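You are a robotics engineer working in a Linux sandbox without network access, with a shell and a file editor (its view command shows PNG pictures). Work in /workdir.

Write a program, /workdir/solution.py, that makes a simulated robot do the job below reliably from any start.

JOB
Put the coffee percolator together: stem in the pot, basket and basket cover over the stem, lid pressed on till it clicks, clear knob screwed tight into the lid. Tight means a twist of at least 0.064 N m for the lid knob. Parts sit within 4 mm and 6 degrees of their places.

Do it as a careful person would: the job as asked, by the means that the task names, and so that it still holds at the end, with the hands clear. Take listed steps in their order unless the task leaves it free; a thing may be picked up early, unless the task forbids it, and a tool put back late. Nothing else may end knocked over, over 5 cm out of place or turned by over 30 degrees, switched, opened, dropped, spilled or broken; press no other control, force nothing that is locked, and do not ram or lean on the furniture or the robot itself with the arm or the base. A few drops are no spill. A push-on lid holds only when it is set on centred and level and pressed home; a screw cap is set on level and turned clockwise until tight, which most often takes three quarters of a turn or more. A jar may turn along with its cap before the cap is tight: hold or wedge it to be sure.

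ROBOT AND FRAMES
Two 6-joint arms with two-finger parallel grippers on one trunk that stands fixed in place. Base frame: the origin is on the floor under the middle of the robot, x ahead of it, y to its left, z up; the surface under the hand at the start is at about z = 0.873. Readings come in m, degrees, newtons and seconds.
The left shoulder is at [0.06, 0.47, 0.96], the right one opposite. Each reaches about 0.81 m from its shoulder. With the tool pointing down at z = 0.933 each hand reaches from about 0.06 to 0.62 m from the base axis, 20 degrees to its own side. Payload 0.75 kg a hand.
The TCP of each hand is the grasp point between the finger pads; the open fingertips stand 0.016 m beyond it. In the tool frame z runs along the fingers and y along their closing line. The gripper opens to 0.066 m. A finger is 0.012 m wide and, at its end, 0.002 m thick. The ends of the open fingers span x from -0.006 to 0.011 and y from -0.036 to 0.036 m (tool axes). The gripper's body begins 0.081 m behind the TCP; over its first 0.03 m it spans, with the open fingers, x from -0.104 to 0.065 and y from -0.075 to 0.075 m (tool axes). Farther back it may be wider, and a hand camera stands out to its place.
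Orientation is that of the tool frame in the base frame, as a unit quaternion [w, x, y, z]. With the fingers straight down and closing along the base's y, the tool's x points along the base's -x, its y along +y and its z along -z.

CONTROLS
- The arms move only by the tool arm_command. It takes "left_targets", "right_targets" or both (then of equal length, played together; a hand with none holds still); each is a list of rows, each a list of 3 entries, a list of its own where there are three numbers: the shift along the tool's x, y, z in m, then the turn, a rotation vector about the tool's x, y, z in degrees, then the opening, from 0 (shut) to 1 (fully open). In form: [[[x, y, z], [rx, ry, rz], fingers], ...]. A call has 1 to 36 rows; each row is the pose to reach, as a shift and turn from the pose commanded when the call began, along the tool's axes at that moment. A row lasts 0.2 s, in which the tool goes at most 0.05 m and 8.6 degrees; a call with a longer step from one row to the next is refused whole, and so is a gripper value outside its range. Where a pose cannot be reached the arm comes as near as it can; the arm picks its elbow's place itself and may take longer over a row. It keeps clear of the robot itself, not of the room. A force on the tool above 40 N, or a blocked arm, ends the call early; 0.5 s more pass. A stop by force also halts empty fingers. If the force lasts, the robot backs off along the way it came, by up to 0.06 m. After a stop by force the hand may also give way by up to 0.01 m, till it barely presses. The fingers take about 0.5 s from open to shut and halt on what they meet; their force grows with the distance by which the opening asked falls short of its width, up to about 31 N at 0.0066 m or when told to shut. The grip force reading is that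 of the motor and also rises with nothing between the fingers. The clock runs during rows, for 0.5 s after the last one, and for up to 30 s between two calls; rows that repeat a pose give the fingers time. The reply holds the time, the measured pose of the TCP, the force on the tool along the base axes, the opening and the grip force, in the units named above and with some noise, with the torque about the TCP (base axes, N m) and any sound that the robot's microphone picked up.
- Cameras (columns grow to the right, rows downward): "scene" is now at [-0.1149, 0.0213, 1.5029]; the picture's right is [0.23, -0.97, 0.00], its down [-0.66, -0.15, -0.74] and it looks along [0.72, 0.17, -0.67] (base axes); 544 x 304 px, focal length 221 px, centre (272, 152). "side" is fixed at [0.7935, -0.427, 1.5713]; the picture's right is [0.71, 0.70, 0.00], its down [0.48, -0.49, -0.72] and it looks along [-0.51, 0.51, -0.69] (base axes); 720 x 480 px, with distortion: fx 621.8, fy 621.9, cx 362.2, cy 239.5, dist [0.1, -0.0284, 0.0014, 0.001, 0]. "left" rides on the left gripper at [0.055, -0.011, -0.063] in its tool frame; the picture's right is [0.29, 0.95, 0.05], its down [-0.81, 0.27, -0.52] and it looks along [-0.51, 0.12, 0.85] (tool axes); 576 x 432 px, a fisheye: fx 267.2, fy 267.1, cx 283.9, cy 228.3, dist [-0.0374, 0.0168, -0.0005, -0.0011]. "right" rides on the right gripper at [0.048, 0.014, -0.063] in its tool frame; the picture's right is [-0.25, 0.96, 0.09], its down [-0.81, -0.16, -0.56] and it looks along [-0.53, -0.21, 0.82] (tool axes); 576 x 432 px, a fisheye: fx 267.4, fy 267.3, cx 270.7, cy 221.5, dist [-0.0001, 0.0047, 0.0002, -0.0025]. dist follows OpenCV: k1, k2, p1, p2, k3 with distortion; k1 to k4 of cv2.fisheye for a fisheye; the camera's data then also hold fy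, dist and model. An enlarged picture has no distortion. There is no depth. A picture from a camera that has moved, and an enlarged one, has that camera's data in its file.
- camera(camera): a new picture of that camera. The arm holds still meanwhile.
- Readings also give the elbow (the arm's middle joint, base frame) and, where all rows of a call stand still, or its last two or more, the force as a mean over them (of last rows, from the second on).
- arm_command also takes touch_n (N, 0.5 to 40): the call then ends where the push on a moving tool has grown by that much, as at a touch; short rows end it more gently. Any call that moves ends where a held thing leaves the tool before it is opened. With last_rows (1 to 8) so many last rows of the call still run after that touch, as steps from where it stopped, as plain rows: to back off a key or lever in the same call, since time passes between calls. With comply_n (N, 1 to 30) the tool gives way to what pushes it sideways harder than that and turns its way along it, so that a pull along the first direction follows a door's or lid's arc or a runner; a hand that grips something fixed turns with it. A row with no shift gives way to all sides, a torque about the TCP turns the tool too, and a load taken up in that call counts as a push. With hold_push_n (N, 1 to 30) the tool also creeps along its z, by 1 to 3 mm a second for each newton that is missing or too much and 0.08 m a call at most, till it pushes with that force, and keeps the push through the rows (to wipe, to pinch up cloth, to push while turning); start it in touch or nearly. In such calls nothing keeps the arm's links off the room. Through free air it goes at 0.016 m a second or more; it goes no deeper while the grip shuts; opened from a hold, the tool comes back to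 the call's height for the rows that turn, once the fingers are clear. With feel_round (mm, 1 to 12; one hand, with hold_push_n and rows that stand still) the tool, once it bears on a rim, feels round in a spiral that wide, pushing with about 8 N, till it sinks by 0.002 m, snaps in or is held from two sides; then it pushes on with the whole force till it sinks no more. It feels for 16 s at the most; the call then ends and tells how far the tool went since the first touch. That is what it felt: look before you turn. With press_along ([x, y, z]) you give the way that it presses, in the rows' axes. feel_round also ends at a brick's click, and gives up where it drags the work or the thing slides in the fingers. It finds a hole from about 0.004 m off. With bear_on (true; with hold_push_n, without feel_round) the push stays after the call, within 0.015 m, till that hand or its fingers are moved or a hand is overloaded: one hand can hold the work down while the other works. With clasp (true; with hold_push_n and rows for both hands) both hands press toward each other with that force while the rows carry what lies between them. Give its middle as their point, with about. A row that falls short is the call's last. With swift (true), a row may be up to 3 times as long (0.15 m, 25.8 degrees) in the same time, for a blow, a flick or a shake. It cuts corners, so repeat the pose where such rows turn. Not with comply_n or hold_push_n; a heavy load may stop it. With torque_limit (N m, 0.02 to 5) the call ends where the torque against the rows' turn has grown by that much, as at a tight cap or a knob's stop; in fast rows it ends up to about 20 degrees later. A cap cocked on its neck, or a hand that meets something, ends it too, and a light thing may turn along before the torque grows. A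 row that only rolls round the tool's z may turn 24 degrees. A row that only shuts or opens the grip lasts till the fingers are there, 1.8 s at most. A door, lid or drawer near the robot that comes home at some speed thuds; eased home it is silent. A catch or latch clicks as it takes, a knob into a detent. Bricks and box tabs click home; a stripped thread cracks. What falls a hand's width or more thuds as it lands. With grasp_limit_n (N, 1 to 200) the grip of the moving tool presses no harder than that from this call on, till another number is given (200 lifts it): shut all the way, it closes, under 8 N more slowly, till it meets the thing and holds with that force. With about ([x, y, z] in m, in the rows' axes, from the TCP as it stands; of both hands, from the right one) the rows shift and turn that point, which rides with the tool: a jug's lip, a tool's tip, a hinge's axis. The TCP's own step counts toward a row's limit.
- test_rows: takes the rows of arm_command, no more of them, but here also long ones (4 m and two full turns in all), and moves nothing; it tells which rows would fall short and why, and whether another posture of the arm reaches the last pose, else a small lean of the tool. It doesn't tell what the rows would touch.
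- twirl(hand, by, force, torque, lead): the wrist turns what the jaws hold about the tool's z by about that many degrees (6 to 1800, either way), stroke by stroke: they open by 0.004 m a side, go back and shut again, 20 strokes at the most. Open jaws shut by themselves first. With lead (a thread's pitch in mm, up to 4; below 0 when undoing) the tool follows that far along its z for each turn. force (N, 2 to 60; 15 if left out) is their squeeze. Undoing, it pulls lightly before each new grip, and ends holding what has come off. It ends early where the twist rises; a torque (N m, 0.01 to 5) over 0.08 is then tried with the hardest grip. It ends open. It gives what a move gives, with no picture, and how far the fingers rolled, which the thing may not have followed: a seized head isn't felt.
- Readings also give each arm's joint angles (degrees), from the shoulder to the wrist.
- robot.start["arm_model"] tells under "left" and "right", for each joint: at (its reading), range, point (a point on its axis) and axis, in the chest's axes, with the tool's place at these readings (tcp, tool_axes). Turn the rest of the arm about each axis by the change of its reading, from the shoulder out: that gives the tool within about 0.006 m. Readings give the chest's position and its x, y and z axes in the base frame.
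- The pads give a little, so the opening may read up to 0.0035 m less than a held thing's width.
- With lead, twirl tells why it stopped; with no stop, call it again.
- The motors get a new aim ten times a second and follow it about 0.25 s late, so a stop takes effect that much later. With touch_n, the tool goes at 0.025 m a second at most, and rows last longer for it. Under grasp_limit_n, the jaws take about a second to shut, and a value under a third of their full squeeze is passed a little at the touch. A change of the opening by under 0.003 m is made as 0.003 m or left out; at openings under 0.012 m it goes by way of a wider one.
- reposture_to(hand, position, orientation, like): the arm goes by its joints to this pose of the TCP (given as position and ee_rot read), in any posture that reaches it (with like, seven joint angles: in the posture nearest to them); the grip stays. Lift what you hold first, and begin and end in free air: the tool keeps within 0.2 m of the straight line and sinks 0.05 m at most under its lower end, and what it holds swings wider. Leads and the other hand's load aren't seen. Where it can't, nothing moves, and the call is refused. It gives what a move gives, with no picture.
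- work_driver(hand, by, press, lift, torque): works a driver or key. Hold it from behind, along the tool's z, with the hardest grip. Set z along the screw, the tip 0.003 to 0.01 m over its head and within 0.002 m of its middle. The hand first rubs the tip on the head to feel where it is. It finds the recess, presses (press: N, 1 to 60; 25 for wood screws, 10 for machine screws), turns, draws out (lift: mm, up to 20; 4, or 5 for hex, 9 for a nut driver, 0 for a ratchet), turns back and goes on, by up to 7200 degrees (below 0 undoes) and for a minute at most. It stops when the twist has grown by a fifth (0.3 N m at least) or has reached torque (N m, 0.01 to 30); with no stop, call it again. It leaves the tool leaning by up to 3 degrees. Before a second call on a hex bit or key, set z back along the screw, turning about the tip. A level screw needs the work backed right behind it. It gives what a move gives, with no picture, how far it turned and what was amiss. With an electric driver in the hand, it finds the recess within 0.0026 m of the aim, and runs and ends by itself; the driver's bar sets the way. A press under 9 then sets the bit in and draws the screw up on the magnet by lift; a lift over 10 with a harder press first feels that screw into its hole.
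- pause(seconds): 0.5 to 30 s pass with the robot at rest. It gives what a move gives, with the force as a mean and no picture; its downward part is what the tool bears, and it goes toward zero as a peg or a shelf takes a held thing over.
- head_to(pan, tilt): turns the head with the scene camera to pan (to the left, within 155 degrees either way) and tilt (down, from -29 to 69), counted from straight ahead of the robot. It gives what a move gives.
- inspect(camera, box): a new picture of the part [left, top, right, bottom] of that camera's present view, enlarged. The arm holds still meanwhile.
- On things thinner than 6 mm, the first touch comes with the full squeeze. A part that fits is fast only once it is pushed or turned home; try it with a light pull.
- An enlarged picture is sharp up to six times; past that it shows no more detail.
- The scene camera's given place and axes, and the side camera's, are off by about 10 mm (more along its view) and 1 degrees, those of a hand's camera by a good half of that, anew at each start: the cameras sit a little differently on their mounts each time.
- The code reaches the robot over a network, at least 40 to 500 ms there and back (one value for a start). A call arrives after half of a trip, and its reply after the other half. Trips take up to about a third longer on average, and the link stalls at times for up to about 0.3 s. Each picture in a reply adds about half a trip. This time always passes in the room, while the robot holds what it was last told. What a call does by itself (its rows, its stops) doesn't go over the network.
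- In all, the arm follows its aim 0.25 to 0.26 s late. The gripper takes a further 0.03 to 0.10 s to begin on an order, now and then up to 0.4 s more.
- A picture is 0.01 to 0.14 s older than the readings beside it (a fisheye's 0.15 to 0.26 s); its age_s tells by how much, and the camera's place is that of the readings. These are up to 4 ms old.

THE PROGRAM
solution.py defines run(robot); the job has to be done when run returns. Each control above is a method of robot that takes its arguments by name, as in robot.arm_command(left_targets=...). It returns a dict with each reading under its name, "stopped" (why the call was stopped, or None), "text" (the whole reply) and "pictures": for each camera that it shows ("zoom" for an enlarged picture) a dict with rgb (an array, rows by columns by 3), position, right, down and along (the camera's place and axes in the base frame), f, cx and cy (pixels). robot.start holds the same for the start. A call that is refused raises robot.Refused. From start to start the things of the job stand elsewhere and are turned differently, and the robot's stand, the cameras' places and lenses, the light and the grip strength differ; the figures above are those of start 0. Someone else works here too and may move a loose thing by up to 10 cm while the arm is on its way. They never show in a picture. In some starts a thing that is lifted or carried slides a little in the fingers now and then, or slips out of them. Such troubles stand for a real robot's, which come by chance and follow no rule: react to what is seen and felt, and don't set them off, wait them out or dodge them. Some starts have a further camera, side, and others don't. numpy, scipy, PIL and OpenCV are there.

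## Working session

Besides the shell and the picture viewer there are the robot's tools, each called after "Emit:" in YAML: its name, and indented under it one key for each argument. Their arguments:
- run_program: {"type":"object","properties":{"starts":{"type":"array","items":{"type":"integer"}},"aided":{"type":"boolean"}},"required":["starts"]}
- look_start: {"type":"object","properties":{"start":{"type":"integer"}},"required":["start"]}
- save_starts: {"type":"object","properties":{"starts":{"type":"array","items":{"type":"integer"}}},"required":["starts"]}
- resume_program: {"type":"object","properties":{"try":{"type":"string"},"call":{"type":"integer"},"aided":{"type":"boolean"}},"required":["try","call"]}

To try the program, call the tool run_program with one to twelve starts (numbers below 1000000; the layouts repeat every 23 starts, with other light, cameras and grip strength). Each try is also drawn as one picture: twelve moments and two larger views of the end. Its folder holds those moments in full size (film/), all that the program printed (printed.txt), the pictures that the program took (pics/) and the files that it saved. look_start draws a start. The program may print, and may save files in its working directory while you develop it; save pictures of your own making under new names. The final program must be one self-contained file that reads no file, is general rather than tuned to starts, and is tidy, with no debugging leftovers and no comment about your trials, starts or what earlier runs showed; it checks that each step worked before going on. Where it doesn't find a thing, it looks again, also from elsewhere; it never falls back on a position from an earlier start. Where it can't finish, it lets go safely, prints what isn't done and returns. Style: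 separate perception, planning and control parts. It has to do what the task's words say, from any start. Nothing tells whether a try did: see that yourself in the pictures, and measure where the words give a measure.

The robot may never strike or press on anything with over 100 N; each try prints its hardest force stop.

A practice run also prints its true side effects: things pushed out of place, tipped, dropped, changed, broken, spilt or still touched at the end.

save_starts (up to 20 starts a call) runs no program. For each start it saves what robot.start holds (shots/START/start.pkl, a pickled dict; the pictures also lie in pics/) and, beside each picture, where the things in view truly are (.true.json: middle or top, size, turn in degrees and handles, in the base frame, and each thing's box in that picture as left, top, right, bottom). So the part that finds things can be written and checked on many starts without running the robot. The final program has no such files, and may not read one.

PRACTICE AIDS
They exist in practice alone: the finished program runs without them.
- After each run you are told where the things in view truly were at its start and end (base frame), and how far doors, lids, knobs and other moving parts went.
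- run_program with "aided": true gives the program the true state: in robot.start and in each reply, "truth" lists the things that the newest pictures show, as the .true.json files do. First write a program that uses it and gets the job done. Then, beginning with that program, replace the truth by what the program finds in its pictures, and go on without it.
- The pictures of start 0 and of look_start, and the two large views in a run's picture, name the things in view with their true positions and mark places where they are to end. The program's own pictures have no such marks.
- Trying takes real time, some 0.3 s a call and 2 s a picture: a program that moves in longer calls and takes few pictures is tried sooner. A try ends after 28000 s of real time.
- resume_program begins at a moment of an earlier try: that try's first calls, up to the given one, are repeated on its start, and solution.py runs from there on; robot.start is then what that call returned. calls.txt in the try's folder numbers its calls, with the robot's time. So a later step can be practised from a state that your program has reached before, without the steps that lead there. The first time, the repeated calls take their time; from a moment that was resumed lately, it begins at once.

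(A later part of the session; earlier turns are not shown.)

```bash
cd /workdir && cat src/c_vision.py src/d_calibration.py
```

```text
# ---------------------------------------------------------------------------
# Perception: fitting shapes to the edges in a picture
# ---------------------------------------------------------------------------

def camera_pose(picture):
    axes = np.c_[picture["right"], picture["down"], picture["along"]]
    return Pose(picture["position"], Rotation.from_matrix(axes).as_matrix())


def sample(image, pixels):
    return cv2.remap(image, pixels.astype(np.float32), None, cv2.INTER_LINEAR,
                     borderMode=cv2.BORDER_REPLICATE)


class View:
    """A picture without distortion, and the pose of its camera."""

    SLANTS = 12

    def __init__(self, picture, pose):
        self.rgb, self.focal, self.pose = picture["rgb"], picture["f"], pose
        self.centre = np.array([picture["cx"], picture["cy"]]) - 0.5
        self.size = np.array(self.rgb.shape[1::-1])
        self.image = cv2.GaussianBlur(self.rgb.astype(np.float32), (0, 0), 0.7)
        self._distances = None

    def project(self, points):
        local = self.pose.to_local(points)
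        return local[..., :2] / np.maximum(local[..., 2:], 1e-4) * self.focal + self.centre

    def ray(self, pixels):
        flat = (np.asarray(pixels, float) - self.centre) / self.focal
        return unit(flat @ self.pose.R[:, :2].T + self.pose.axis)

    def holds(self, pixels, margin=3):
        return np.all((pixels >= margin) & (pixels <= self.size - 1 - margin), axis=-1)

    def pixels_per_metre(self, point):
        return self.focal / max(self.pose.to_local(point)[2], 0.02)

    def trace(self, points, tangents):
        """Pixels of edge points, and the edges' normals in the picture."""
        pixels = self.project(points)
        along = unit(self.project(points + tangents * 1e-4) - pixels)
        return pixels, np.c_[-along[:, 1], along[:, 0]]

    def slant_of(self, normals):
        angle = np.arctan2(normals[:, 1], normals[:, 0])
        return np.rint(angle / np.pi * self.SLANTS).astype(int) % self.SLANTS

    def distances(self):
        """For each slant and pixel: how far the nearest edge of that slant is."""
        if self._distances is None:
            soft = cv2.GaussianBlur(self.image, (0, 0), 1.0)
            gx, gy = cv2.Sobel(soft, -1, 1, 0) / 8, cv2.Sobel(soft, -1, 0, 1) / 8
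            third = np.full(3, 1 / 3, np.float32)
            a, b = (gx * gx - gy * gy) @ third, (2 * gx * gy) @ third
            angle, strength = 0.5 * np.arctan2(b, a), np.sqrt(np.hypot(a, b))
            grid = np.dstack(np.indices(angle.shape, dtype=np.float32)[::-1])
            across = np.dstack([np.cos(angle), np.sin(angle)])
            beside = {k: sample(strength, grid + k * across) for k in (-3, -1, 1, 3)}
            edge = ((strength >= np.maximum(beside[-1], beside[1]))
                    & (strength - np.minimum(beside[-3], beside[3]) > 0.9))
            rows, columns = np.nonzero(edge)
            maps = np.ones((self.SLANTS,) + edge.shape, np.uint8)
            for k, plain in enumerate(maps):
                alike = abs(wrap(2 * (angle[edge] - k * np.pi / self.SLANTS))) < 2 * np.pi / self.SLANTS
                plain[rows[alike], columns[alike]] = 0
            self._distances = np.array([cv2.distanceTransform(m, cv2.DIST_L2, 3) for m in maps])
        return self._distances

    def agreement(self, pixels, slants, spread):
        """How well edges of these slants lie at these pixels; mere clutter counts less."""
        inside = self.holds(pixels, 0)
        x, y = np.moveaxis(np.rint(pixels * inside[..., None]).astype(int), -1, 0)
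        along, across = [np.exp(-0.5 * (self.distances()[k, y, x].clip(0, 6 * spread) / spread) ** 2)
                         for k in (slants, (slants + self.SLANTS // 2) % self.SLANTS)]
        return along * (1 - 0.4 * across) * inside

    def match(self, pixels, normals, spread):
        """Offset along each normal to the likeliest edge, and its weight from 0 to 1."""
        reach = int(np.ceil(3 * spread)) + 2
        steps = np.arange(-reach, reach + 1.0)
        line = pixels[:, None] + steps[None, :, None] * normals[:, None]
        along = np.c_[normals[:, 1], -normals[:, 0]][:, None]
        strip = sum(sample(self.image, line + k * along) for k in range(-2, 3)) / 5
        slope = np.sqrt((((strip[:, 2:] - strip[:, :-2]) / 2) ** 2).mean(axis=2))
        a, b, c = slope[:, :-2], slope[:, 1:-1], slope[:, 2:]
        peak = (b > a) & (b >= c)
        offset = steps[2:-2] + peak * 0.5 * (a - c) / np.minimum(a - 2 * b + c, -1e-6)
        weight = peak * b ** 4 / (b ** 4 + 1.6 ** 4) * np.exp(-0.5 * (offset / spread) ** 2)
        best = np.arange(len(pixels)), (weight * b ** 0.3).argmax(axis=1)
        return offset[best], weight[best]

    def open_outline(self, body, screens):
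        """The body's edge points that are in the picture and behind none of the screens."""
        points, tangents = body.outline(self.pose.p)
        shown = self.holds(self.project(points))
        for screen in screens:
            shown &= ~screen.hides(points, self.pose.p)
        return points[shown], tangents[shown], shown.mean() if len(shown) else 0.0


class Sighting(Body):
    """A body as fitted in one view.

    score: share of its open outline that lies on edges; shown: share of the outline that is open;
    weight: inverse covariance of a shift and turn of its pose.
    """

    def __init__(self, shape, pose, eye, score=0.0, shown=0.0, weight=None):
        super().__init__(shape, pose)
        self.eye, self.score, self.shown, self.weight = eye, score, shown, weight


def refine(view, body, screens, spread, tilt=3 * DEG, upright=UP):
    """Pulls a body onto the edges that lie within about spread pixels of its outline."""
    pose = body.pose
    for width in np.r_[spread, np.geomspace(max(spread, 1.2), 1.2, 9), 1.2]:
        points, tangents, shown = view.open_outline(Body(body.shape, pose), screens)
        if len(points) < 20:
            return Sighting(body.shape, pose, view.pose)
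        pixels, normals = view.trace(points, tangents)
        offset, weight = view.match(pixels, normals, width)
        local = view.pose.to_local(points)
        pull = np.c_[normals, -(normals * local[:, :2]).sum(1) / local[:, 2]] @ view.pose.R.T
        pull *= view.focal / local[:, 2:]
        J = np.c_[pull, np.cross(points - pose.p, pull)]
        stiffness = weight / (2 * width) ** 2
        H = J.T @ (J * stiffness[:, None])
        prior = np.diag([0.01 ** -2] * 3 + [tilt ** -2] * 3)
        prior[3:, 3:] += np.outer(pose.axis, pose.axis) * 1e4
        righting = np.r_[0, 0, 0, np.cross(pose.axis, upright)] / tilt ** 2
        pose = pose.nudged(np.linalg.solve(H + prior, J.T @ (stiffness * offset) + righting))
    return Sighting(body.shape, pose, view.pose, weight.mean(), shown, H)


def best_apart(places, scores, apart, count):
    """Indices of the best scores whose places lie some way apart."""
    scores, chosen = np.array(scores, float), []
    while len(chosen) < count and len(scores) and scores.max() > -np.inf:
        chosen.append(int(scores.argmax()))
        scores[norm(places - places[chosen[-1]]) < apart] = -np.inf
    return chosen


def lattice(*axes):
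    return np.stack(np.meshgrid(*axes), axis=-1).reshape(-1, len(axes))


def search_shift(view, body, screens, steps, counts, keep):
    """The body at its best shifts, up to so many steps across and along the line of sight."""
    points, tangents, _ = view.open_outline(body, screens)
    if len(points) < 20:
        return [body]
    stride = len(points) // 150 + 1
    points, tangents = points[::stride], tangents[::stride]
    slants = view.slant_of(view.trace(points, tangents)[1])
    pivot = body.at(body.shape.pivot)
    weight = np.exp(-abs((points - pivot) @ body.pose.axis) / 0.06)
    grid = lattice(*[np.arange(-count, count + 1) for count in counts])
    axes = swing(view.pose.axis, unit(pivot - view.pose.p)) @ view.pose.R
    shifts = (grid * steps) @ axes.T
    spread = max(1.2, 0.6 * steps[0] * view.pixels_per_metre(pivot))
    scores = view.agreement(view.project(points + shifts[:, None]), slants, spread) @ weight
    return [Body(body.shape, body.pose.shifted(shifts[i])) for i in best_apart(grid, scores, 1.9, keep)]


def search_tilt(view, body, screens, reach):
    """The body at its best tilt about its pivot."""
    points, tangents, _ = view.open_outline(body, screens)
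    if len(points) < 20:
        return body
    pivot = body.at(body.shape.pivot)
    side = np.linspace(-reach, reach, 21)
    tilts = lattice(side, side, [0]) @ body.pose.R.T
    moved = points + np.cross(tilts[:, None], points - pivot)
    spread = max(1.5, 0.05 * reach * body.shape.height * view.pixels_per_metre(pivot))
    scores = view.agreement(view.project(moved), view.slant_of(view.trace(points, tangents)[1]), spread)
    R = turn(tilts[scores.sum(axis=1).argmax()])
    return Body(body.shape, Pose(pivot + R @ (body.pose.p - pivot), R @ body.pose.R))


def locate(view, guess, screens, reach, tilt=3 * DEG, depth=None):
    """The best sighting of a body within reach, and within about twice tilt, of a guess."""
    step = np.clip(reach / 8, 1 * MM, 2.5 * MM)
    stretch = np.clip(0.7 * norm(guess.pose.p - view.pose.p) / guess.shape.radius, 1, 12)
    steps = step * np.array([1, 1, stretch])
    counts = np.ceil([reach, reach, reach if depth is None else depth] / steps)
    sightings = []
    for body in search_shift(view, guess, screens, steps, counts, 4):
        body = search_shift(view, body, screens, steps / 2.5, (3, 3, 3), 1)[0]
        if body.shape.height > 0.1:
            body = search_tilt(view, body, screens, 2 * tilt)
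        spread = np.clip(1.2 * MM * view.pixels_per_metre(body.at(body.shape.pivot)), 2, 5)
        sightings.append(refine(view, body, screens, spread, tilt, guess.pose.axis))
    return max(sightings, key=lambda s: s.score * min(1.0, 0.7 + s.shown))
# ---------------------------------------------------------------------------
# Perception: calibrating arms and cameras on the parts that stand on the counter
# ---------------------------------------------------------------------------

class Calibration:
    """Joint offsets, camera mount errors, the parts' scale and the counter's height."""

    OFFSETS = {"left": slice(0, 6), "right": slice(6, 12)}
    MOUNTS = {"left": slice(12, 18), "right": slice(18, 24), "scene": slice(24, 30)}
    SCALE, COUNTER, SIZE = 30, 31, 32
    SPREAD = np.r_[np.tile([0.8, 0.5, 0.5, 2.0, 1.5, 2.5], 2) * DEG,
                   np.tile([5 * MM, 5 * MM, 9 * MM, 0.4 * DEG, 0.4 * DEG, 0.4 * DEG], 2),
                   8 * MM, 8 * MM, 18 * MM, 0.8 * DEG, 0.8 * DEG, 0.8 * DEG, 0.04, 15 * MM]
    FLOOR = np.diag(np.r_[[0.3 * MM] * 3, [0.3 * DEG] * 2] ** 2)

    def __init__(self, chains, counter):
        self.chains = chains
        self.prior = np.r_[np.zeros(self.SCALE), 1.0, counter]
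        self.state = self.prior.copy()
        self.covariance = np.diag(self.SPREAD ** 2)
        self.sightings, self.mount_fits, self.marks = [], [], {}

    @property
    def scale(self):
        return self.state[self.SCALE]

    @property
    def counter(self):
        return self.state[self.COUNTER]

    def offsets(self, side):
        return self.state[self.OFFSETS[side]]

    def mount(self, camera):
        return Pose().nudged(self.state[self.MOUNTS[camera]])

    def tool(self, side, q):
        return self.chains[side].forward(q + self.offsets(side))

    def eye(self, camera, q, bracket):
        """True pose of a camera whose read pose is bracket (in the tool frame for a hand's)."""
        carrier = self.tool(camera, q) if camera in self.chains else Pose()
        return carrier @ bracket @ self.mount(camera)

    def sensitivity(self, camera, q, eye, point):
        """How the place and tilt of a thing seen at that point change with the state."""
        J = np.zeros((6, len(self.state)))
        if camera in self.chains:
            J[:, self.OFFSETS[camera]] = self.chains[camera].jacobian(q + self.offsets(camera), point)
        J[:, self.MOUNTS[camera]] = np.block([[eye.R, np.cross(eye.R.T, point - eye.p).T],
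                                              [np.zeros((3, 3)), eye.R]])
        J[:3, self.SCALE] = (point - eye.p) / self.scale
        return J[:5]

    def doubt(self, camera, q, eye, point):
        """Standard deviation of where that camera would see the point."""
        J = self.sensitivity(camera, q, eye, point)[:3, :self.SIZE]
        return np.sqrt(np.linalg.eigvalsh(J @ self.covariance @ J.T)[-1])

    def add_fingers(self, shot, fingers):
        """Takes in a fit of the fingers, made in the tool frame."""
        error = Pose().step_to(shot.bracket.inverse() @ fingers.pose.inverse() @ fingers.eye)
        R = fingers.eye.R
        J = np.block([[R, np.cross(R.T, fingers.pose.p - fingers.eye.p).T], [np.zeros((3, 3)), R]])
        floor = np.diag(np.r_[[0.3 * MM] * 3, [0.3 * DEG] * 3] ** 2)
        weight = np.linalg.inv(np.linalg.inv(fingers.weight + np.eye(6)) + floor)
        self.mount_fits.append((shot.camera, error, J.T @ weight @ J))
        self.solve()

    def add_standing(self, name, shot, sighting):
        """Takes in a sighting of a part that stands upright on the counter."""
        if name not in self.marks:
            self.marks[name] = len(self.state)
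            self.state = np.r_[self.state, sighting.pose.p[:2]]
        seen = sighting.eye.inverse() @ sighting.pose
        seen.p /= sighting.shape.scale
        spread = np.linalg.inv(sighting.weight[:5, :5] + np.eye(5)) + self.FLOOR
        self.sightings.append((shot.camera, shot.q, shot.bracket, seen, np.linalg.inv(spread),
                               self.marks[name]))
        self.solve()

    def forget_place(self, name):
        self.marks.pop(name, None)

    def solve(self):
        for softness in (3000.0, 100.0, 15.0, 15.0):
            H = np.diag(np.r_[self.SPREAD ** -2, np.ones(len(self.state) - self.SIZE)])
            g = np.zeros(len(self.state))
            g[:self.SIZE] = (self.prior - self.state[:self.SIZE]) / self.SPREAD ** 2
            for camera, error, weight in self.mount_fits:
                part = self.MOUNTS[camera]
                H[part, part] += weight
                g[part] += weight @ (error - self.state[part])
            for camera, q, bracket, seen, weight, mark in self.sightings:
                eye = self.eye(camera, q, bracket)
                pose = eye @ Pose(seen.p * self.scale, seen.R)
                place = [mark, mark + 1, self.COUNTER]
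                error = np.r_[pose.p - self.state[place], np.cross(UP, pose.axis)[:2]]
                J = self.sensitivity(camera, q, eye, pose.p)
                J[[0, 1, 2], place] = -1
                trust = weight / (1 + error @ weight @ error / softness)
                H += J.T @ trust @ J
                g -= J.T @ trust @ error
            covariance = np.linalg.inv(H)
            self.state = self.state + covariance @ g
        self.covariance = covariance[:self.SIZE, :self.SIZE]
```

```bash
cd /workdir && cat src/e_search.py src/f_eyes.py src/g_kinematics.py
```

```text
# ---------------------------------------------------------------------------
# Perception: searching the counter for the parts and for free room
# ---------------------------------------------------------------------------

def scan(view, shape, rest, middle, reach, screens):
    """Scores and poses of the likeliest places for a shape that rests so, within reach of middle."""
    cell = np.clip(0.1 * norm(view.pose.p - middle), 0.03, 0.08)
    ticks = np.arange(-np.ceil(reach / cell), np.ceil(reach / cell) + 1) * cell
    places, scores = [], []
    for centre in lattice(ticks, ticks, [0]) + middle:
        if norm(centre - middle) > reach + cell / 2 or not view.holds(view.project(centre), -20):
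            continue
        points, tangents = Body(shape, rest.shifted(centre)).outline(view.pose.p)
        stride = len(points) // 90 + 1
        points, tangents = points[::stride], tangents[::stride]
        density = view.pixels_per_metre(centre)
        spread = max(1.2, max(0.05 * shape.radius, 1 * MM) * density)
        side = np.linspace(-cell / 2, cell / 2, int(cell * density / (1.3 * spread)) + 1, endpoint=False)
        shifts = lattice(side, side, [0])
        slants = view.slant_of(view.trace(points, tangents)[1])
        scores.append(view.agreement(view.project(points + shifts[:, None]), slants, spread).mean(axis=1))
        places.append(centre + shifts)
    if not places:
        return []
    places, scores = np.vstack(places), np.hstack(scores)
    scores[hidden(places + rest.to_world(UP * shape.height / 2), view.pose.p, screens)] = -np.inf
    return [(scores[i], rest.shifted(places[i])) for i in best_apart(places, scores, 0.015, 12)]


def faintness(view, body):
    """Near 1 where the body's place has the colour of its surroundings, as a clear thing has."""
    middle = body.at(body.shape.height / 2)
    ticks = np.linspace(-1.4, 1.4, 15) * body.shape.radius * view.pixels_per_metre(middle)
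    colours = np.log(sample(view.image, (view.project(middle) + lattice(ticks, ticks))[None])[0] + 10)
    return np.exp(-(abs(colours - np.median(colours, axis=0)).mean() / 0.2) ** 2)


def likeness(view, sighting, screens):
    """How much a sighting looks like the real part: above 1 it is to be believed."""
    points, tangents, shown = view.open_outline(sighting, screens)
    if shown < 0.35:
        return 0.0
    pixels, normals = view.trace(points, tangents)
    spread = max(1.0, 0.5 * MM * view.pixels_per_metre(sighting.pose.p))
    evidence = (view.agreement(pixels, view.slant_of(normals), spread).mean() + sighting.score)
    evidence *= min(1.0, 0.7 + shown / 2)
    return evidence * faintness(view, sighting) / 0.7 if sighting.shape.clear else evidence / 1.15


def find(view, shape, rests, middle, reach, screens, depth):
    """The best believable sighting of a shape in one of these resting poses, or None."""
    guesses = [(score, Body(shape, pose)) for rest in rests
               for score, pose in scan(view, shape, rest, middle, reach, screens)]
    guesses.sort(key=lambda guess: -guess[0] * (faintness(view, guess[1]) if shape.clear else 1))
    sightings = [locate(view, body, screens, 5 * MM, depth=depth) for _, body in guesses[:3 + len(rests) // 4]]
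    best = max(sightings, key=lambda sighting: likeness(view, sighting, screens), default=None)
    return best if best and likeness(view, best, screens) > 1 else None


def find_handle(view, pot, screens):
    """The bearing of the pot's handle, and the length of its edges that bear it out."""
    bearings, lengths = np.arange(-180, 180, 2) * DEG, []
    for angle in bearings:
        line = handle_line(pot, angle)
        tangents = np.tile(unit(np.gradient(line, axis=0)), (2, 1))
        points = np.tile(line, (2, 1))
        sides = np.repeat([-HANDLE_RADIUS, HANDLE_RADIUS], len(line))[:, None]
        points += sides * unit(np.cross(tangents, points - view.pose.p))
        pixels, normals = view.trace(points, tangents)
        shown = view.holds(pixels) & ~hidden(points, view.pose.p, [pot, *screens])
        fit = view.agreement(pixels, view.slant_of(normals), 1.5 * MM * view.pixels_per_metre(line[0]))
        lengths.append((fit - 0.35) @ shown * norm(line[1] - line[0]))
    return bearings[np.argmax(lengths)], max(lengths)


def disc(radius):
    return cv2.getStructuringElement(cv2.MORPH_ELLIPSE, (2 * radius + 1, 2 * radius + 1))


class Worktop:
    """Where the counter is bare but for the parts, and what else may stand on it."""

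    CELL, CORNER, SHAPE = 4 * MM, np.array([0.14, -0.5]), (180, 275)
    TALLEST = 0.11

    def __init__(self, view, counter, parts):
        cells = np.indices(self.SHAPE).reshape(2, -1).T
        self.points = np.c_[cells * self.CELL + self.CORNER, np.full(len(cells), counter)]
        behind = hidden(self.points, view.pose.p, [screen for part in parts for screen in part])
        behind = cv2.dilate(behind.reshape(self.SHAPE).astype(np.uint8), disc(3))
        bare = cv2.morphologyEx(self.plain(view, [part[0] for part in parts]) | behind, cv2.MORPH_CLOSE, disc(3))
        self.distance = cv2.distanceTransform(np.pad(bare, 1), cv2.DIST_L2, 5)[1:-1, 1:-1] * self.CELL
        self.clutter = self.carve(bare, view.pose.p, counter)

    def plain(self, view, parts):
        """The cells of the even surface that the parts stand on."""
        soft = np.log(cv2.GaussianBlur(view.image, (0, 0), 1.2) + 25)
        slope = np.hypot(cv2.Sobel(soft, -1, 1, 0), cv2.Sobel(soft, -1, 0, 1)).mean(axis=2) / 8
        slope -= cv2.morphologyEx(slope, cv2.MORPH_OPEN, disc(5))
        pixels = view.project(self.points).reshape(*self.SHAPE, 2)
        even = (sample(cv2.dilate(slope, disc(2)), pixels) < 0.01) & view.holds(pixels)
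        count, labels = cv2.connectedComponents(cv2.erode(even.astype(np.uint8), disc(2)))
        apart = np.min([norm(self.points[:, :2] - part.pose.p[:2]) - part.shape.radius for part in parts], axis=0)
        votes = np.bincount(labels.ravel(), apart < 0.04, count) * (np.arange(count) > 0)
        colours = sample(soft, pixels)
        tone = np.median(colours[labels == votes.argmax()], axis=0)
        kept = [label for label in np.flatnonzero(votes)
                if abs(np.median(colours[labels == label], axis=0) - tone).max() < 0.25]
        return cv2.dilate(np.isin(labels, kept).astype(np.uint8), disc(3))

    def carve(self, bare, eye, counter):
        """Columns (x, y, 0, radius, top) that hold whatever else stands on the counter."""
        within = cv2.fillConvexPoly(np.zeros_like(bare), cv2.convexHull(cv2.findNonZero(bare)), 1)
        taken = cv2.morphologyEx(within & (1 - bare), cv2.MORPH_OPEN, disc(2))
        feet = self.points.reshape(*self.SHAPE, 3)[::4, ::4][taken[::4, ::4] > 0]
        tops = np.full(len(feet), self.TALLEST)
        for height in np.arange(self.TALLEST, 0, -0.005):
            shadows = eye + (feet - eye) * (eye[2] - counter) / (eye[2] - counter - height)
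            tops[self.room_at(shadows) > 0] = height
        return np.c_[feet[:, :2], np.tile([0, 3 * self.CELL], (len(feet), 1)), counter + tops]

    def room_at(self, points):
        """How far the bare counter extends round each point."""
        cells = np.rint((points[..., :2] - self.CORNER) / self.CELL).astype(int)
        return self.distance[tuple(np.moveaxis(cells.clip(0, np.array(self.SHAPE) - 1), -1, 0))]
# ---------------------------------------------------------------------------
# Perception: taking pictures
# ---------------------------------------------------------------------------

class Shot(View):
    """A view together with the readings at which it was taken."""

    def __init__(self, picture, camera, q, bracket, calibration):
        super().__init__(picture, calibration.eye(camera, q, bracket))
        self.camera, self.q, self.bracket = camera, q, bracket


class Camera:
    """The scene camera, or that of an arm."""

    def __init__(self, robot, name, calibration, arm=None):
        self.robot, self.name, self.calibration, self.arm = robot, name, calibration, arm
        self.adopt(robot.start["pictures"].get(name) or self.picture())

    def picture(self):
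        return self.robot.camera(camera=self.name)["pictures"][self.name]

    def adopt(self, picture):
        self.lens, self.bracket = picture, self.bracket_of(picture)
        self.size = np.array(picture["rgb"].shape[1::-1])

    def bracket_of(self, picture):
        carrier = self.arm.chain.forward(self.q) if self.arm else Pose()
        return carrier.inverse() @ camera_pose(picture)

    @property
    def q(self):
        return self.arm.q if self.arm else None

    @property
    def mount(self):
        return self.bracket @ self.calibration.mount(self.name)

    @property
    def pose(self):
        return self.calibration.eye(self.name, self.q, self.bracket)

    def doubt(self, point):
        return self.calibration.doubt(self.name, self.q, self.pose, point)

    def pixels(self, local):
        """Where points in the camera's frame lie in its plain picture."""
        lens, local = self.lens, np.atleast_2d(local)
        if lens.get("model") == "fisheye":
            angle = np.arctan2(norm(local[:, :2]), local[:, 2])
            bent = angle * np.polyval([*lens["dist"][3::-1], 1], angle ** 2)
            flat = unit(local[:, :2]) * bent[:, None]
        else:
            flat = local[:, :2] / np.maximum(local[:, 2:], 0.01)
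        return flat * [lens["f"], lens.get("fy", lens["f"])] + [lens["cx"], lens["cy"]]

    def enlarge(self, box):
        picture = self.robot.inspect(camera=self.name, box=[int(round(b)) for b in box])["pictures"]["zoom"]
        return Shot(picture, self.name, self.q, self.bracket_of(picture), self.calibration)

    def look(self, points, margin):
        """An enlarged picture of some points, with a margin (in m) round them."""
        local = self.pose.to_local(points)
        pixels, pad = self.pixels(local), margin * self.lens["f"] / norm(local)[:, None]
        limit = np.minimum(self.size / 2, 185 if self.arm else np.inf)
        first, last = self.size / 2 - limit, self.size / 2 + limit
        low = np.clip((pixels - pad).min(axis=0), first, last - 40)
        high = np.clip((pixels + pad).max(axis=0), low + 40, last)
        return self.enlarge(np.r_[low, high])

    def calibrate_mount(self):
        """Finds how a hand's camera sits on its bracket, from where it sees the fingers."""
        shot = self.enlarge(self.size[[0, 1, 0, 1]] * [0.2, 0.23, 0.78, 0.97])
        shot.pose = shot.bracket @ self.calibration.mount(self.name)
        fingers = locate(shot, Body(Fingers(self.arm.gap), Pose()), [], 16 * MM, 0.5 * DEG, 20 * MM)
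        if fingers.score > 0.45:
            self.calibration.add_fingers(shot, fingers)
        return fingers
# ---------------------------------------------------------------------------
# Planning: the arm's kinematics
# ---------------------------------------------------------------------------

JOINTS = [0, 1, 3, 4, 5, 6]


class Chain:
    """Waist, shoulder, elbow and a spherical wrist, sized from the arm model."""

    def __init__(self, start, side):
        model = start["arm_model"][side]
        points = np.array(model["point"]) + start["chest position"]
        upper = points[3] - points[1]
        self.shoulder = points[1]
        self.mirror = np.sign(model["axis"][0][2])
        self.upper = norm(upper)
        self.fore = norm(points[5] - points[3])
        self.hand = norm(np.array(model["tcp"]) - model["point"][5])
        self.crank = angle_between(upper, UP) * np.sign(upper[0]) - model["at"][1] * DEG
        self.limits = np.array(model["range"])[JOINTS].T * DEG

    def skeleton(self, q):
        """Elbow, wrist and tool pose at the joint angles q."""
        out = heading(self.mirror * q[0])
        lean, slope = q[1] + self.crank, q[1] + q[2]
        elbow = self.shoulder + self.upper * (out * np.sin(lean) + UP * np.cos(lean))
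        wrist = elbow + self.fore * (out * np.sin(slope) + UP * np.cos(slope))
        R = (turn([0, 0, self.mirror * q[0]]) @ turn([0, slope, 0])
             @ turn([0, 0, self.mirror * q[3]]) @ turn([0, q[4], 0])
             @ turn([0, 0, self.mirror * q[5]]))
        return elbow, wrist, Pose(wrist + self.hand * R[:, 2], R)

    def forward(self, q):
        return self.skeleton(q)[2]

    def slack(self, tool):
        """How much farther the arm could stretch at this tool pose."""
        return self.upper + self.fore - norm(tool.p - self.hand * tool.axis - self.shoulder)

    def inverse(self, tool):
        """Joint angles for a tool pose, elbow up; None where it is out of reach."""
        span = tool.p - self.hand * tool.axis - self.shoulder
        cosine = (span @ span - self.upper ** 2 - self.fore ** 2) / (2 * self.upper * self.fore)
        if abs(cosine) > 0.99:
            return None
        bend = np.arccos(cosine)
        lean = (np.arctan2(norm(span[:2]), span[2])
                - np.arctan2(self.fore * np.sin(bend), self.upper + self.fore * cosine))
        W = (turn([0, 0, bearing(span)]) @ turn([0, lean + bend, 0])).T @ tool.R
        q = np.array([self.mirror * bearing(span), lean - self.crank, bend + self.crank,
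                      self.mirror * np.arctan2(W[1, 2], W[0, 2]), np.arccos(min(W[2, 2], 1.0)),
                      self.mirror * np.arctan2(W[2, 1], -W[2, 0])])
        within = np.all(q > self.limits[0] + 2 * DEG) and np.all(q < self.limits[1] - 2 * DEG)
        return q if within else None

    def hinges(self, q):
        """A point on each joint's axis, and that axis."""
        elbow, wrist, tool = self.skeleton(q)
        across, fore = heading(self.mirror * q[0] + np.pi / 2), unit(wrist - elbow)
        axes = [self.mirror * UP, across, across, self.mirror * fore,
                turn(self.mirror * q[3] * fore) @ across, self.mirror * tool.axis]
        return np.array([self.shoulder] * 2 + [elbow] + [wrist] * 3), np.array(axes)

    def jacobian(self, q, point):
        """Shift of a point that rides on the tool, and the tool's turn, for each joint's turn."""
        origins, axes = self.hinges(q)
        return np.c_[np.cross(axes, point - origins), axes].T

    def gravity(self, q):
        """Rough torque of the arm's own weight on each joint."""
        origins, axes = self.hinges(q)
        links = [(2, 7.8, origins[1:3].mean(0)), (3, 7.4, origins[2:4].mean(0)),
                 (6, 7.4, self.forward(q).to_world([-0.01, 0, -0.12]))]
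        return sum((np.arange(6) < borne_by) * (np.cross(middle - origins, -weight * UP) * axes).sum(1)
                   for borne_by, weight, middle in links)
```

```bash
cd /workdir && cat src/h_paths.py src/j_arm.py
```

```text
# ---------------------------------------------------------------------------
# Planning: clearance and paths
# ---------------------------------------------------------------------------

PAD_MIDDLE, FINGERTIP = 2.4 * MM, 17.5 * MM
DOWNWARD = np.diag([-1.0, 1.0, -1.0])


def attitude(yaw, pitch):
    """Tool axes with level jaws; the fingers lean toward yaw by pitch, the camera behind them."""
    return turn([0, 0, yaw]) @ turn([0, -pitch, 0]) @ DOWNWARD


def yaw_of(tool):
    return bearing(tool.R[:, 1]) - np.pi / 2


def hand_balls(gap):
    """Balls (x, y, z, radius) that stand for the gripper, in the tool frame."""
    levels = [(17.5, -3, 7.5, 2), (8, -6, 9.5, 6), (0, -9, 11, 10), (-9, -12, 13, 14),
              (-18, -16, 15, 18), (-27, -19, 17, 22), (-36, -22, 18, 25), (-53, -28, 20, 30),
              (-70, -28, 22, 36)]
    fingers = [(x, side * (y + gap / 2 / MM), z, 1) for z, back, front, thick in levels
               for x in (back, front) for y in (0, thick) for side in (-1, 1)]
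    rail = [(x, y, -100, 22) for x in (-15, 15) for y in (-57, -30, 0, 30, 57)]
    housing = [(x, 0, z, 31) for x in (-50, -80) for z in (-108, -130)]
    camera = [(55, y, -76, 20) for y in (-15, 15)]
    wrist = [(0, 0, z, 45) for z in (-135, -170, -200)]
    return np.array(fingers + rail + housing + camera + wrist) * MM


def body_balls(body):
    return np.c_[body.extent(), np.full(len(body.extent()), 1 * MM)]


class Room:
    """What a hand must keep off: the counter, upright cylinders (x, y, radius, top), and balls."""

    def __init__(self, counter, cylinders, balls=()):
        self.counter = counter
        self.cylinders = np.reshape(cylinders, (-1, 4))
        self.balls = np.reshape(balls, (-1, 4))

    def clearance(self, balls):
        points, radii = balls[:, None, :3], balls[:, 3:]
        beside = norm(points[..., :2] - self.cylinders[:, :2]) - self.cylinders[:, 2]
        above = points[..., 2] - self.cylinders[:, 3]
        to_cylinders = np.hypot(beside.clip(0), above.clip(0)) + np.maximum(beside, above).clip(None, 0)
        to_balls = norm(points - self.balls[:, :3]) - self.balls[:, 3]
        to_counter = np.where(radii > 5 * MM, points[..., 2] - self.counter, 1.0)
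        return (np.hstack([to_cylinders, to_balls, to_counter]) - radii).min()


def arm_balls(chain, q, hand):
    """Balls of a whole arm in the base frame, given those of its hand."""
    elbow, wrist, tool = chain.skeleton(q)
    forearm = np.c_[np.linspace(wrist, elbow, 6)[1:], np.full(5, 0.04)]
    return np.vstack([np.c_[tool.to_world(hand[:, :3]), hand[:, 3]], forearm])


def sweep(start, goal, long_way):
    """Poses from start to goal that turn about the vertical, so that a held part stays upright."""
    swivel = wrap(yaw_of(goal) - yaw_of(start))
    swivel -= long_way * 2 * np.pi * (1 if swivel > 0 else -1)
    lean = turn_vector(turn(-UP * swivel) @ goal.R @ start.R.T)
    shift = goal.p - start.p
    count = int(max(norm(shift) / 0.018, np.hypot(swivel, norm(lean)) / (6 * DEG))) + 1
    return [Pose(start.p + shift * f, turn(UP * swivel * f) @ turn(lean * f) @ start.R)
            for f in np.arange(1, count + 1) / count]


class Pilot:
    """Finds clear ways for one arm with a given hand and load."""

    def __init__(self, chain, room, gap, load=None):
        self.chain, self.room, self.load = chain, room, load
        self.hand = np.vstack([hand_balls(gap)] + ([body_balls(load)] if load else []))

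    def clearance(self, tool):
        q = self.chain.inverse(tool)
        return -1.0 if q is None else self.room.clearance(arm_balls(self.chain, q, self.hand))

    def passable(self, start, poses, margin):
        last = self.chain.inverse(start)
        for tool in poses:
            q = self.chain.inverse(tool)
            if q is None or (last is not None and abs(q - last).max() > 35 * DEG):
                return False
            if self.room.clearance(arm_balls(self.chain, q, self.hand)) < margin(tool):
                return False
            last = q
        return True

    def raised(self, tool, height):
        """The pose lifted toward that height, as far as the arm reaches."""
        while tool.p[2] < height - 0.005 and self.chain.inverse(tool.shifted(UP * 0.015)) is not None:
            tool = tool.shifted(UP * 0.01)
        return tool

    def drawn_in(self, tool, height):
        """The pose at that height, nearer to the shoulder by as much as lets the hand turn there."""
        out = (tool.p - self.chain.shoulder) * [1, 1, 0]
        rise = height - self.chain.hand * tool.axis[2] - self.chain.shoulder[2]
        stretch = np.sqrt(max((self.chain.upper + self.chain.fore - 0.03) ** 2 - rise ** 2, 0))
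        reach = max(stretch - self.chain.hand * norm(tool.axis[:2]), 0.3)
        return Pose(np.r_[(self.chain.shoulder + unit(out) * min(norm(out), reach))[:2], height], tool.R)

    def legs(self, start, goal):
        yield sweep(start, goal, long_way=False)
        a, b = self.chain.inverse(start), self.chain.inverse(goal)
        if a is None or b is None:
            return
        if abs(b - a)[5] > 120 * DEG:
            yield sweep(start, goal, long_way=True)
        if not self.load:
            count = int((abs(b - a) * [3, 3, 2, 1, 1, 1]).max() / (6 * DEG)) + 2
            yield [self.chain.forward(q) for q in np.linspace(a, b, count)[1:]]

    def detours(self, start, goal):
        yield []
        level = max(start.p[2], goal.p[2])
        for height in level + np.array([0, 0.03, 0.06, 0.1, 0.14, 0.18, 0.22]):
            ends = self.raised(start, height), self.raised(goal, height)
            near = [self.drawn_in(end, height) for end in ends]
            for middle in ([], near[:1], near[1:], near):
                yield [ends[0], *middle, ends[1]]

    def route(self, start, goal):
        """Tool poses from start to goal, or None. Only near its ends may the way be narrow."""
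        ends = [(end, self.clearance(end) - 2 * MM) for end in (start, goal)]
        for wanted in (0.025, 0.012):
            def margin(tool):
                return min([wanted] + [max(room, -0.02) + 0.3 * norm((tool.p - end.p)[:2])
                                       for end, room in ends])

            for stops in self.detours(start, goal):
                poses = []
                for a, b in zip([start] + stops, stops + [goal]):
                    leg = next((way for way in self.legs(a, b) if self.passable(a, way, margin)), None)
                    if leg is None:
                        break
                    poses += leg
                else:
                    return poses
        return None
# ---------------------------------------------------------------------------
# Control: one arm
# ---------------------------------------------------------------------------

FULL_GAP = 0.066
SAG = np.array([0, 0.165, 0.147, 1.05, 1.0, 0]) * DEG
FRICTION = np.array([0.27, 0.22, 0.35, 0.17, 0.13, 0.3]) * DEG
FRICTION_PER_LOAD = np.array([0, 0.07, 0, 0, 0, 0]) * DEG
SCATTER_ONWARD = np.array([0.08, 0.10, 0.13, 0.15, 0.15, 0.15]) * DEG
SCATTER_BACK = np.array([0.12, 0.22, 0.33, 0.17, 0.17, 0.17]) * DEG


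class Trouble(Exception):
    """A step did not go as it should."""


class Arm:
    """Moves one arm in the calibrated frame, allowing for the sag and friction of its joints."""

    def __init__(self, robot, side, calibration):
        self.robot, self.side, self.calibration = robot, side, calibration
        self.chain = calibration.chains[side]
        self.read(robot.start)
        self.opening = self.gap
        self.sense, self.friction = np.zeros(6), FRICTION.copy()
        self.resync()

    def read(self, reply):
        self.reply = reply
        q = np.array(reply[self.side + "_joint angles"])[JOINTS] * DEG
        place = self.chain.forward(q).p
        J = self.chain.jacobian(q, place)[:3]
        miss = reply[self.side + "_position"] - place
        self.q = q + J.T @ np.linalg.solve(J @ J.T + 0.04 * np.eye(3), miss)
        self.gap = reply[self.side + "_finger_gap"]

    def resync(self):
        """Guesses the motors' aim afresh, after the robot has changed it by itself."""
        self.aim, self.unsure = self.q + self.lag(self.q, 0), np.ones(6, bool)

    def lag(self, q, sense):
        load = self.chain.gravity(q)
        return sense * (self.friction + FRICTION_PER_LOAD * abs(load)) - SAG * load

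    @property
    def tool(self):
        return self.calibration.tool(self.side, self.q)

    def joints_for(self, tool):
        q = self.chain.inverse(tool)
        if q is None:
            raise Trouble(f"the {self.side} arm cannot reach {np.round(tool.p, 3)}")
        return q - self.calibration.offsets(self.side)

    def send(self, aims, **options):
        """Plays rows through these aims of the motors."""
        base = self.chain.forward(self.aim).inverse()
        poses = [base @ self.chain.forward(aim) for aim in aims]
        fingers = float(np.clip(self.opening / FULL_GAP, 0, 1))
        rows = [[pose.p.tolist(), (turn_vector(pose.R) / DEG).tolist(), fingers] for pose in poses]
        self.read(self.robot.arm_command(**{self.side + "_targets": rows}, **options))
        self.aim = aims[-1]
        if self.reply["stopped"]:
            self.resync()
            raise Trouble(f"the {self.side} arm was stopped: {self.reply['stopped']}")

    def rows_between(self, a, b, pace):
        step = self.chain.forward(a).step_to(self.chain.forward(b))
        share = max(norm(step[:3]) / pace, norm(step[3:]) / (7 * DEG), abs(b - a).max() / (8 * DEG))
        if share <= 1:
            return [b]
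        marks = np.linspace(a, b, int(np.ceil(1.1 * share)) + 1)
        return [row for p, q in zip(marks, marks[1:]) for row in self.rows_between(p, q, 1.2 * pace)]

    def follow(self, path, pace=0.025, free=True):
        """Goes through a path of joint angles, by at most pace a row."""
        start, last, aims = self.q, self.q, [self.aim]
        for q in path:
            moving = abs(q - last) > 0.04 * DEG
            self.sense = np.where(moving, np.sign(q - last), self.sense)
            last = np.where(moving, q, last)
            aim = np.where(moving, q + self.lag(q, self.sense), aims[-1])
            aims += self.rows_between(aims[-1], aim, pace)
        aims = aims[1:] + aims[-1:]
        for first in range(0, len(aims), 36):
            self.send(aims[first:first + 36])
        if free:
            self.learn_lag(last != start, abs(self.q - start) > 0.3 * DEG)

    def learn_lag(self, driven, moved):
        """Takes in how far the driven joints came to rest behind their aim."""
        surplus = driven * (self.aim - self.q - self.lag(self.q, self.sense))
        lesson = 0.25 * surplus * ~self.unsure
        self.aim = self.aim - np.where(self.unsure, surplus, lesson)
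        self.friction = np.clip(self.friction + self.sense * lesson, FRICTION - 0.25 * DEG,
                                FRICTION + 0.25 * DEG)
        self.unsure &= ~moved

    def line(self, goal, pace=0.02, free=True):
        """Takes the tool straight to a pose."""
        self.follow([self.joints_for(pose) for pose in poses_between(self.tool, goal)], pace, free)

    def miss(self, goal, point):
        """Shift of a point of the tool, and turn, that are left to the goal."""
        return np.r_[goal.to_world(point) - self.tool.to_world(point), self.tool.step_to(goal)[3:]]

    def nudge(self, goal, point, across, height, free=True):
        """One small move toward the goal, by those joints that promise the least error."""
        weights = 1 / np.r_[across, across, height, [1.2 * DEG] * 3]
        miss = self.miss(goal, point) * weights
        J = self.chain.jacobian(self.q + self.calibration.offsets(self.side), self.tool.to_world(point))
        J *= weights[:, None]
        options = []
        for used in lattice(*[[0, 1]] * 6)[1:]:
            A = J * used
            step = np.linalg.solve(A.T @ A + np.eye(6) / (3 * DEG) ** 2, A.T @ miss)
            scatter = np.where(step * self.sense > 0, SCATTER_ONWARD, SCATTER_BACK)
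            left = norm(miss - A @ step)
            options.append((left > 0.75 * norm(miss), left ** 2 + ((A * scatter) ** 2).sum(), step))
        self.follow([self.q + min(options, key=lambda option: option[:2])[2]], 3 * MM, free)

    def settle(self, goal, point, across, height, tries=8):
        """Corrects till a point of the tool is where the goal has it; returns what is left."""
        for _ in range(tries):
            miss = self.miss(goal, point)
            if norm(miss[:2]) < across and abs(miss[2]) < height and norm(miss[3:]) < 2 * DEG:
                break
            self.nudge(goal, point, across, height)
        return self.miss(goal, point)[:3]

    def grip(self, opening, **options):
        self.opening = opening
        self.send([self.aim] * 3, **options)
```

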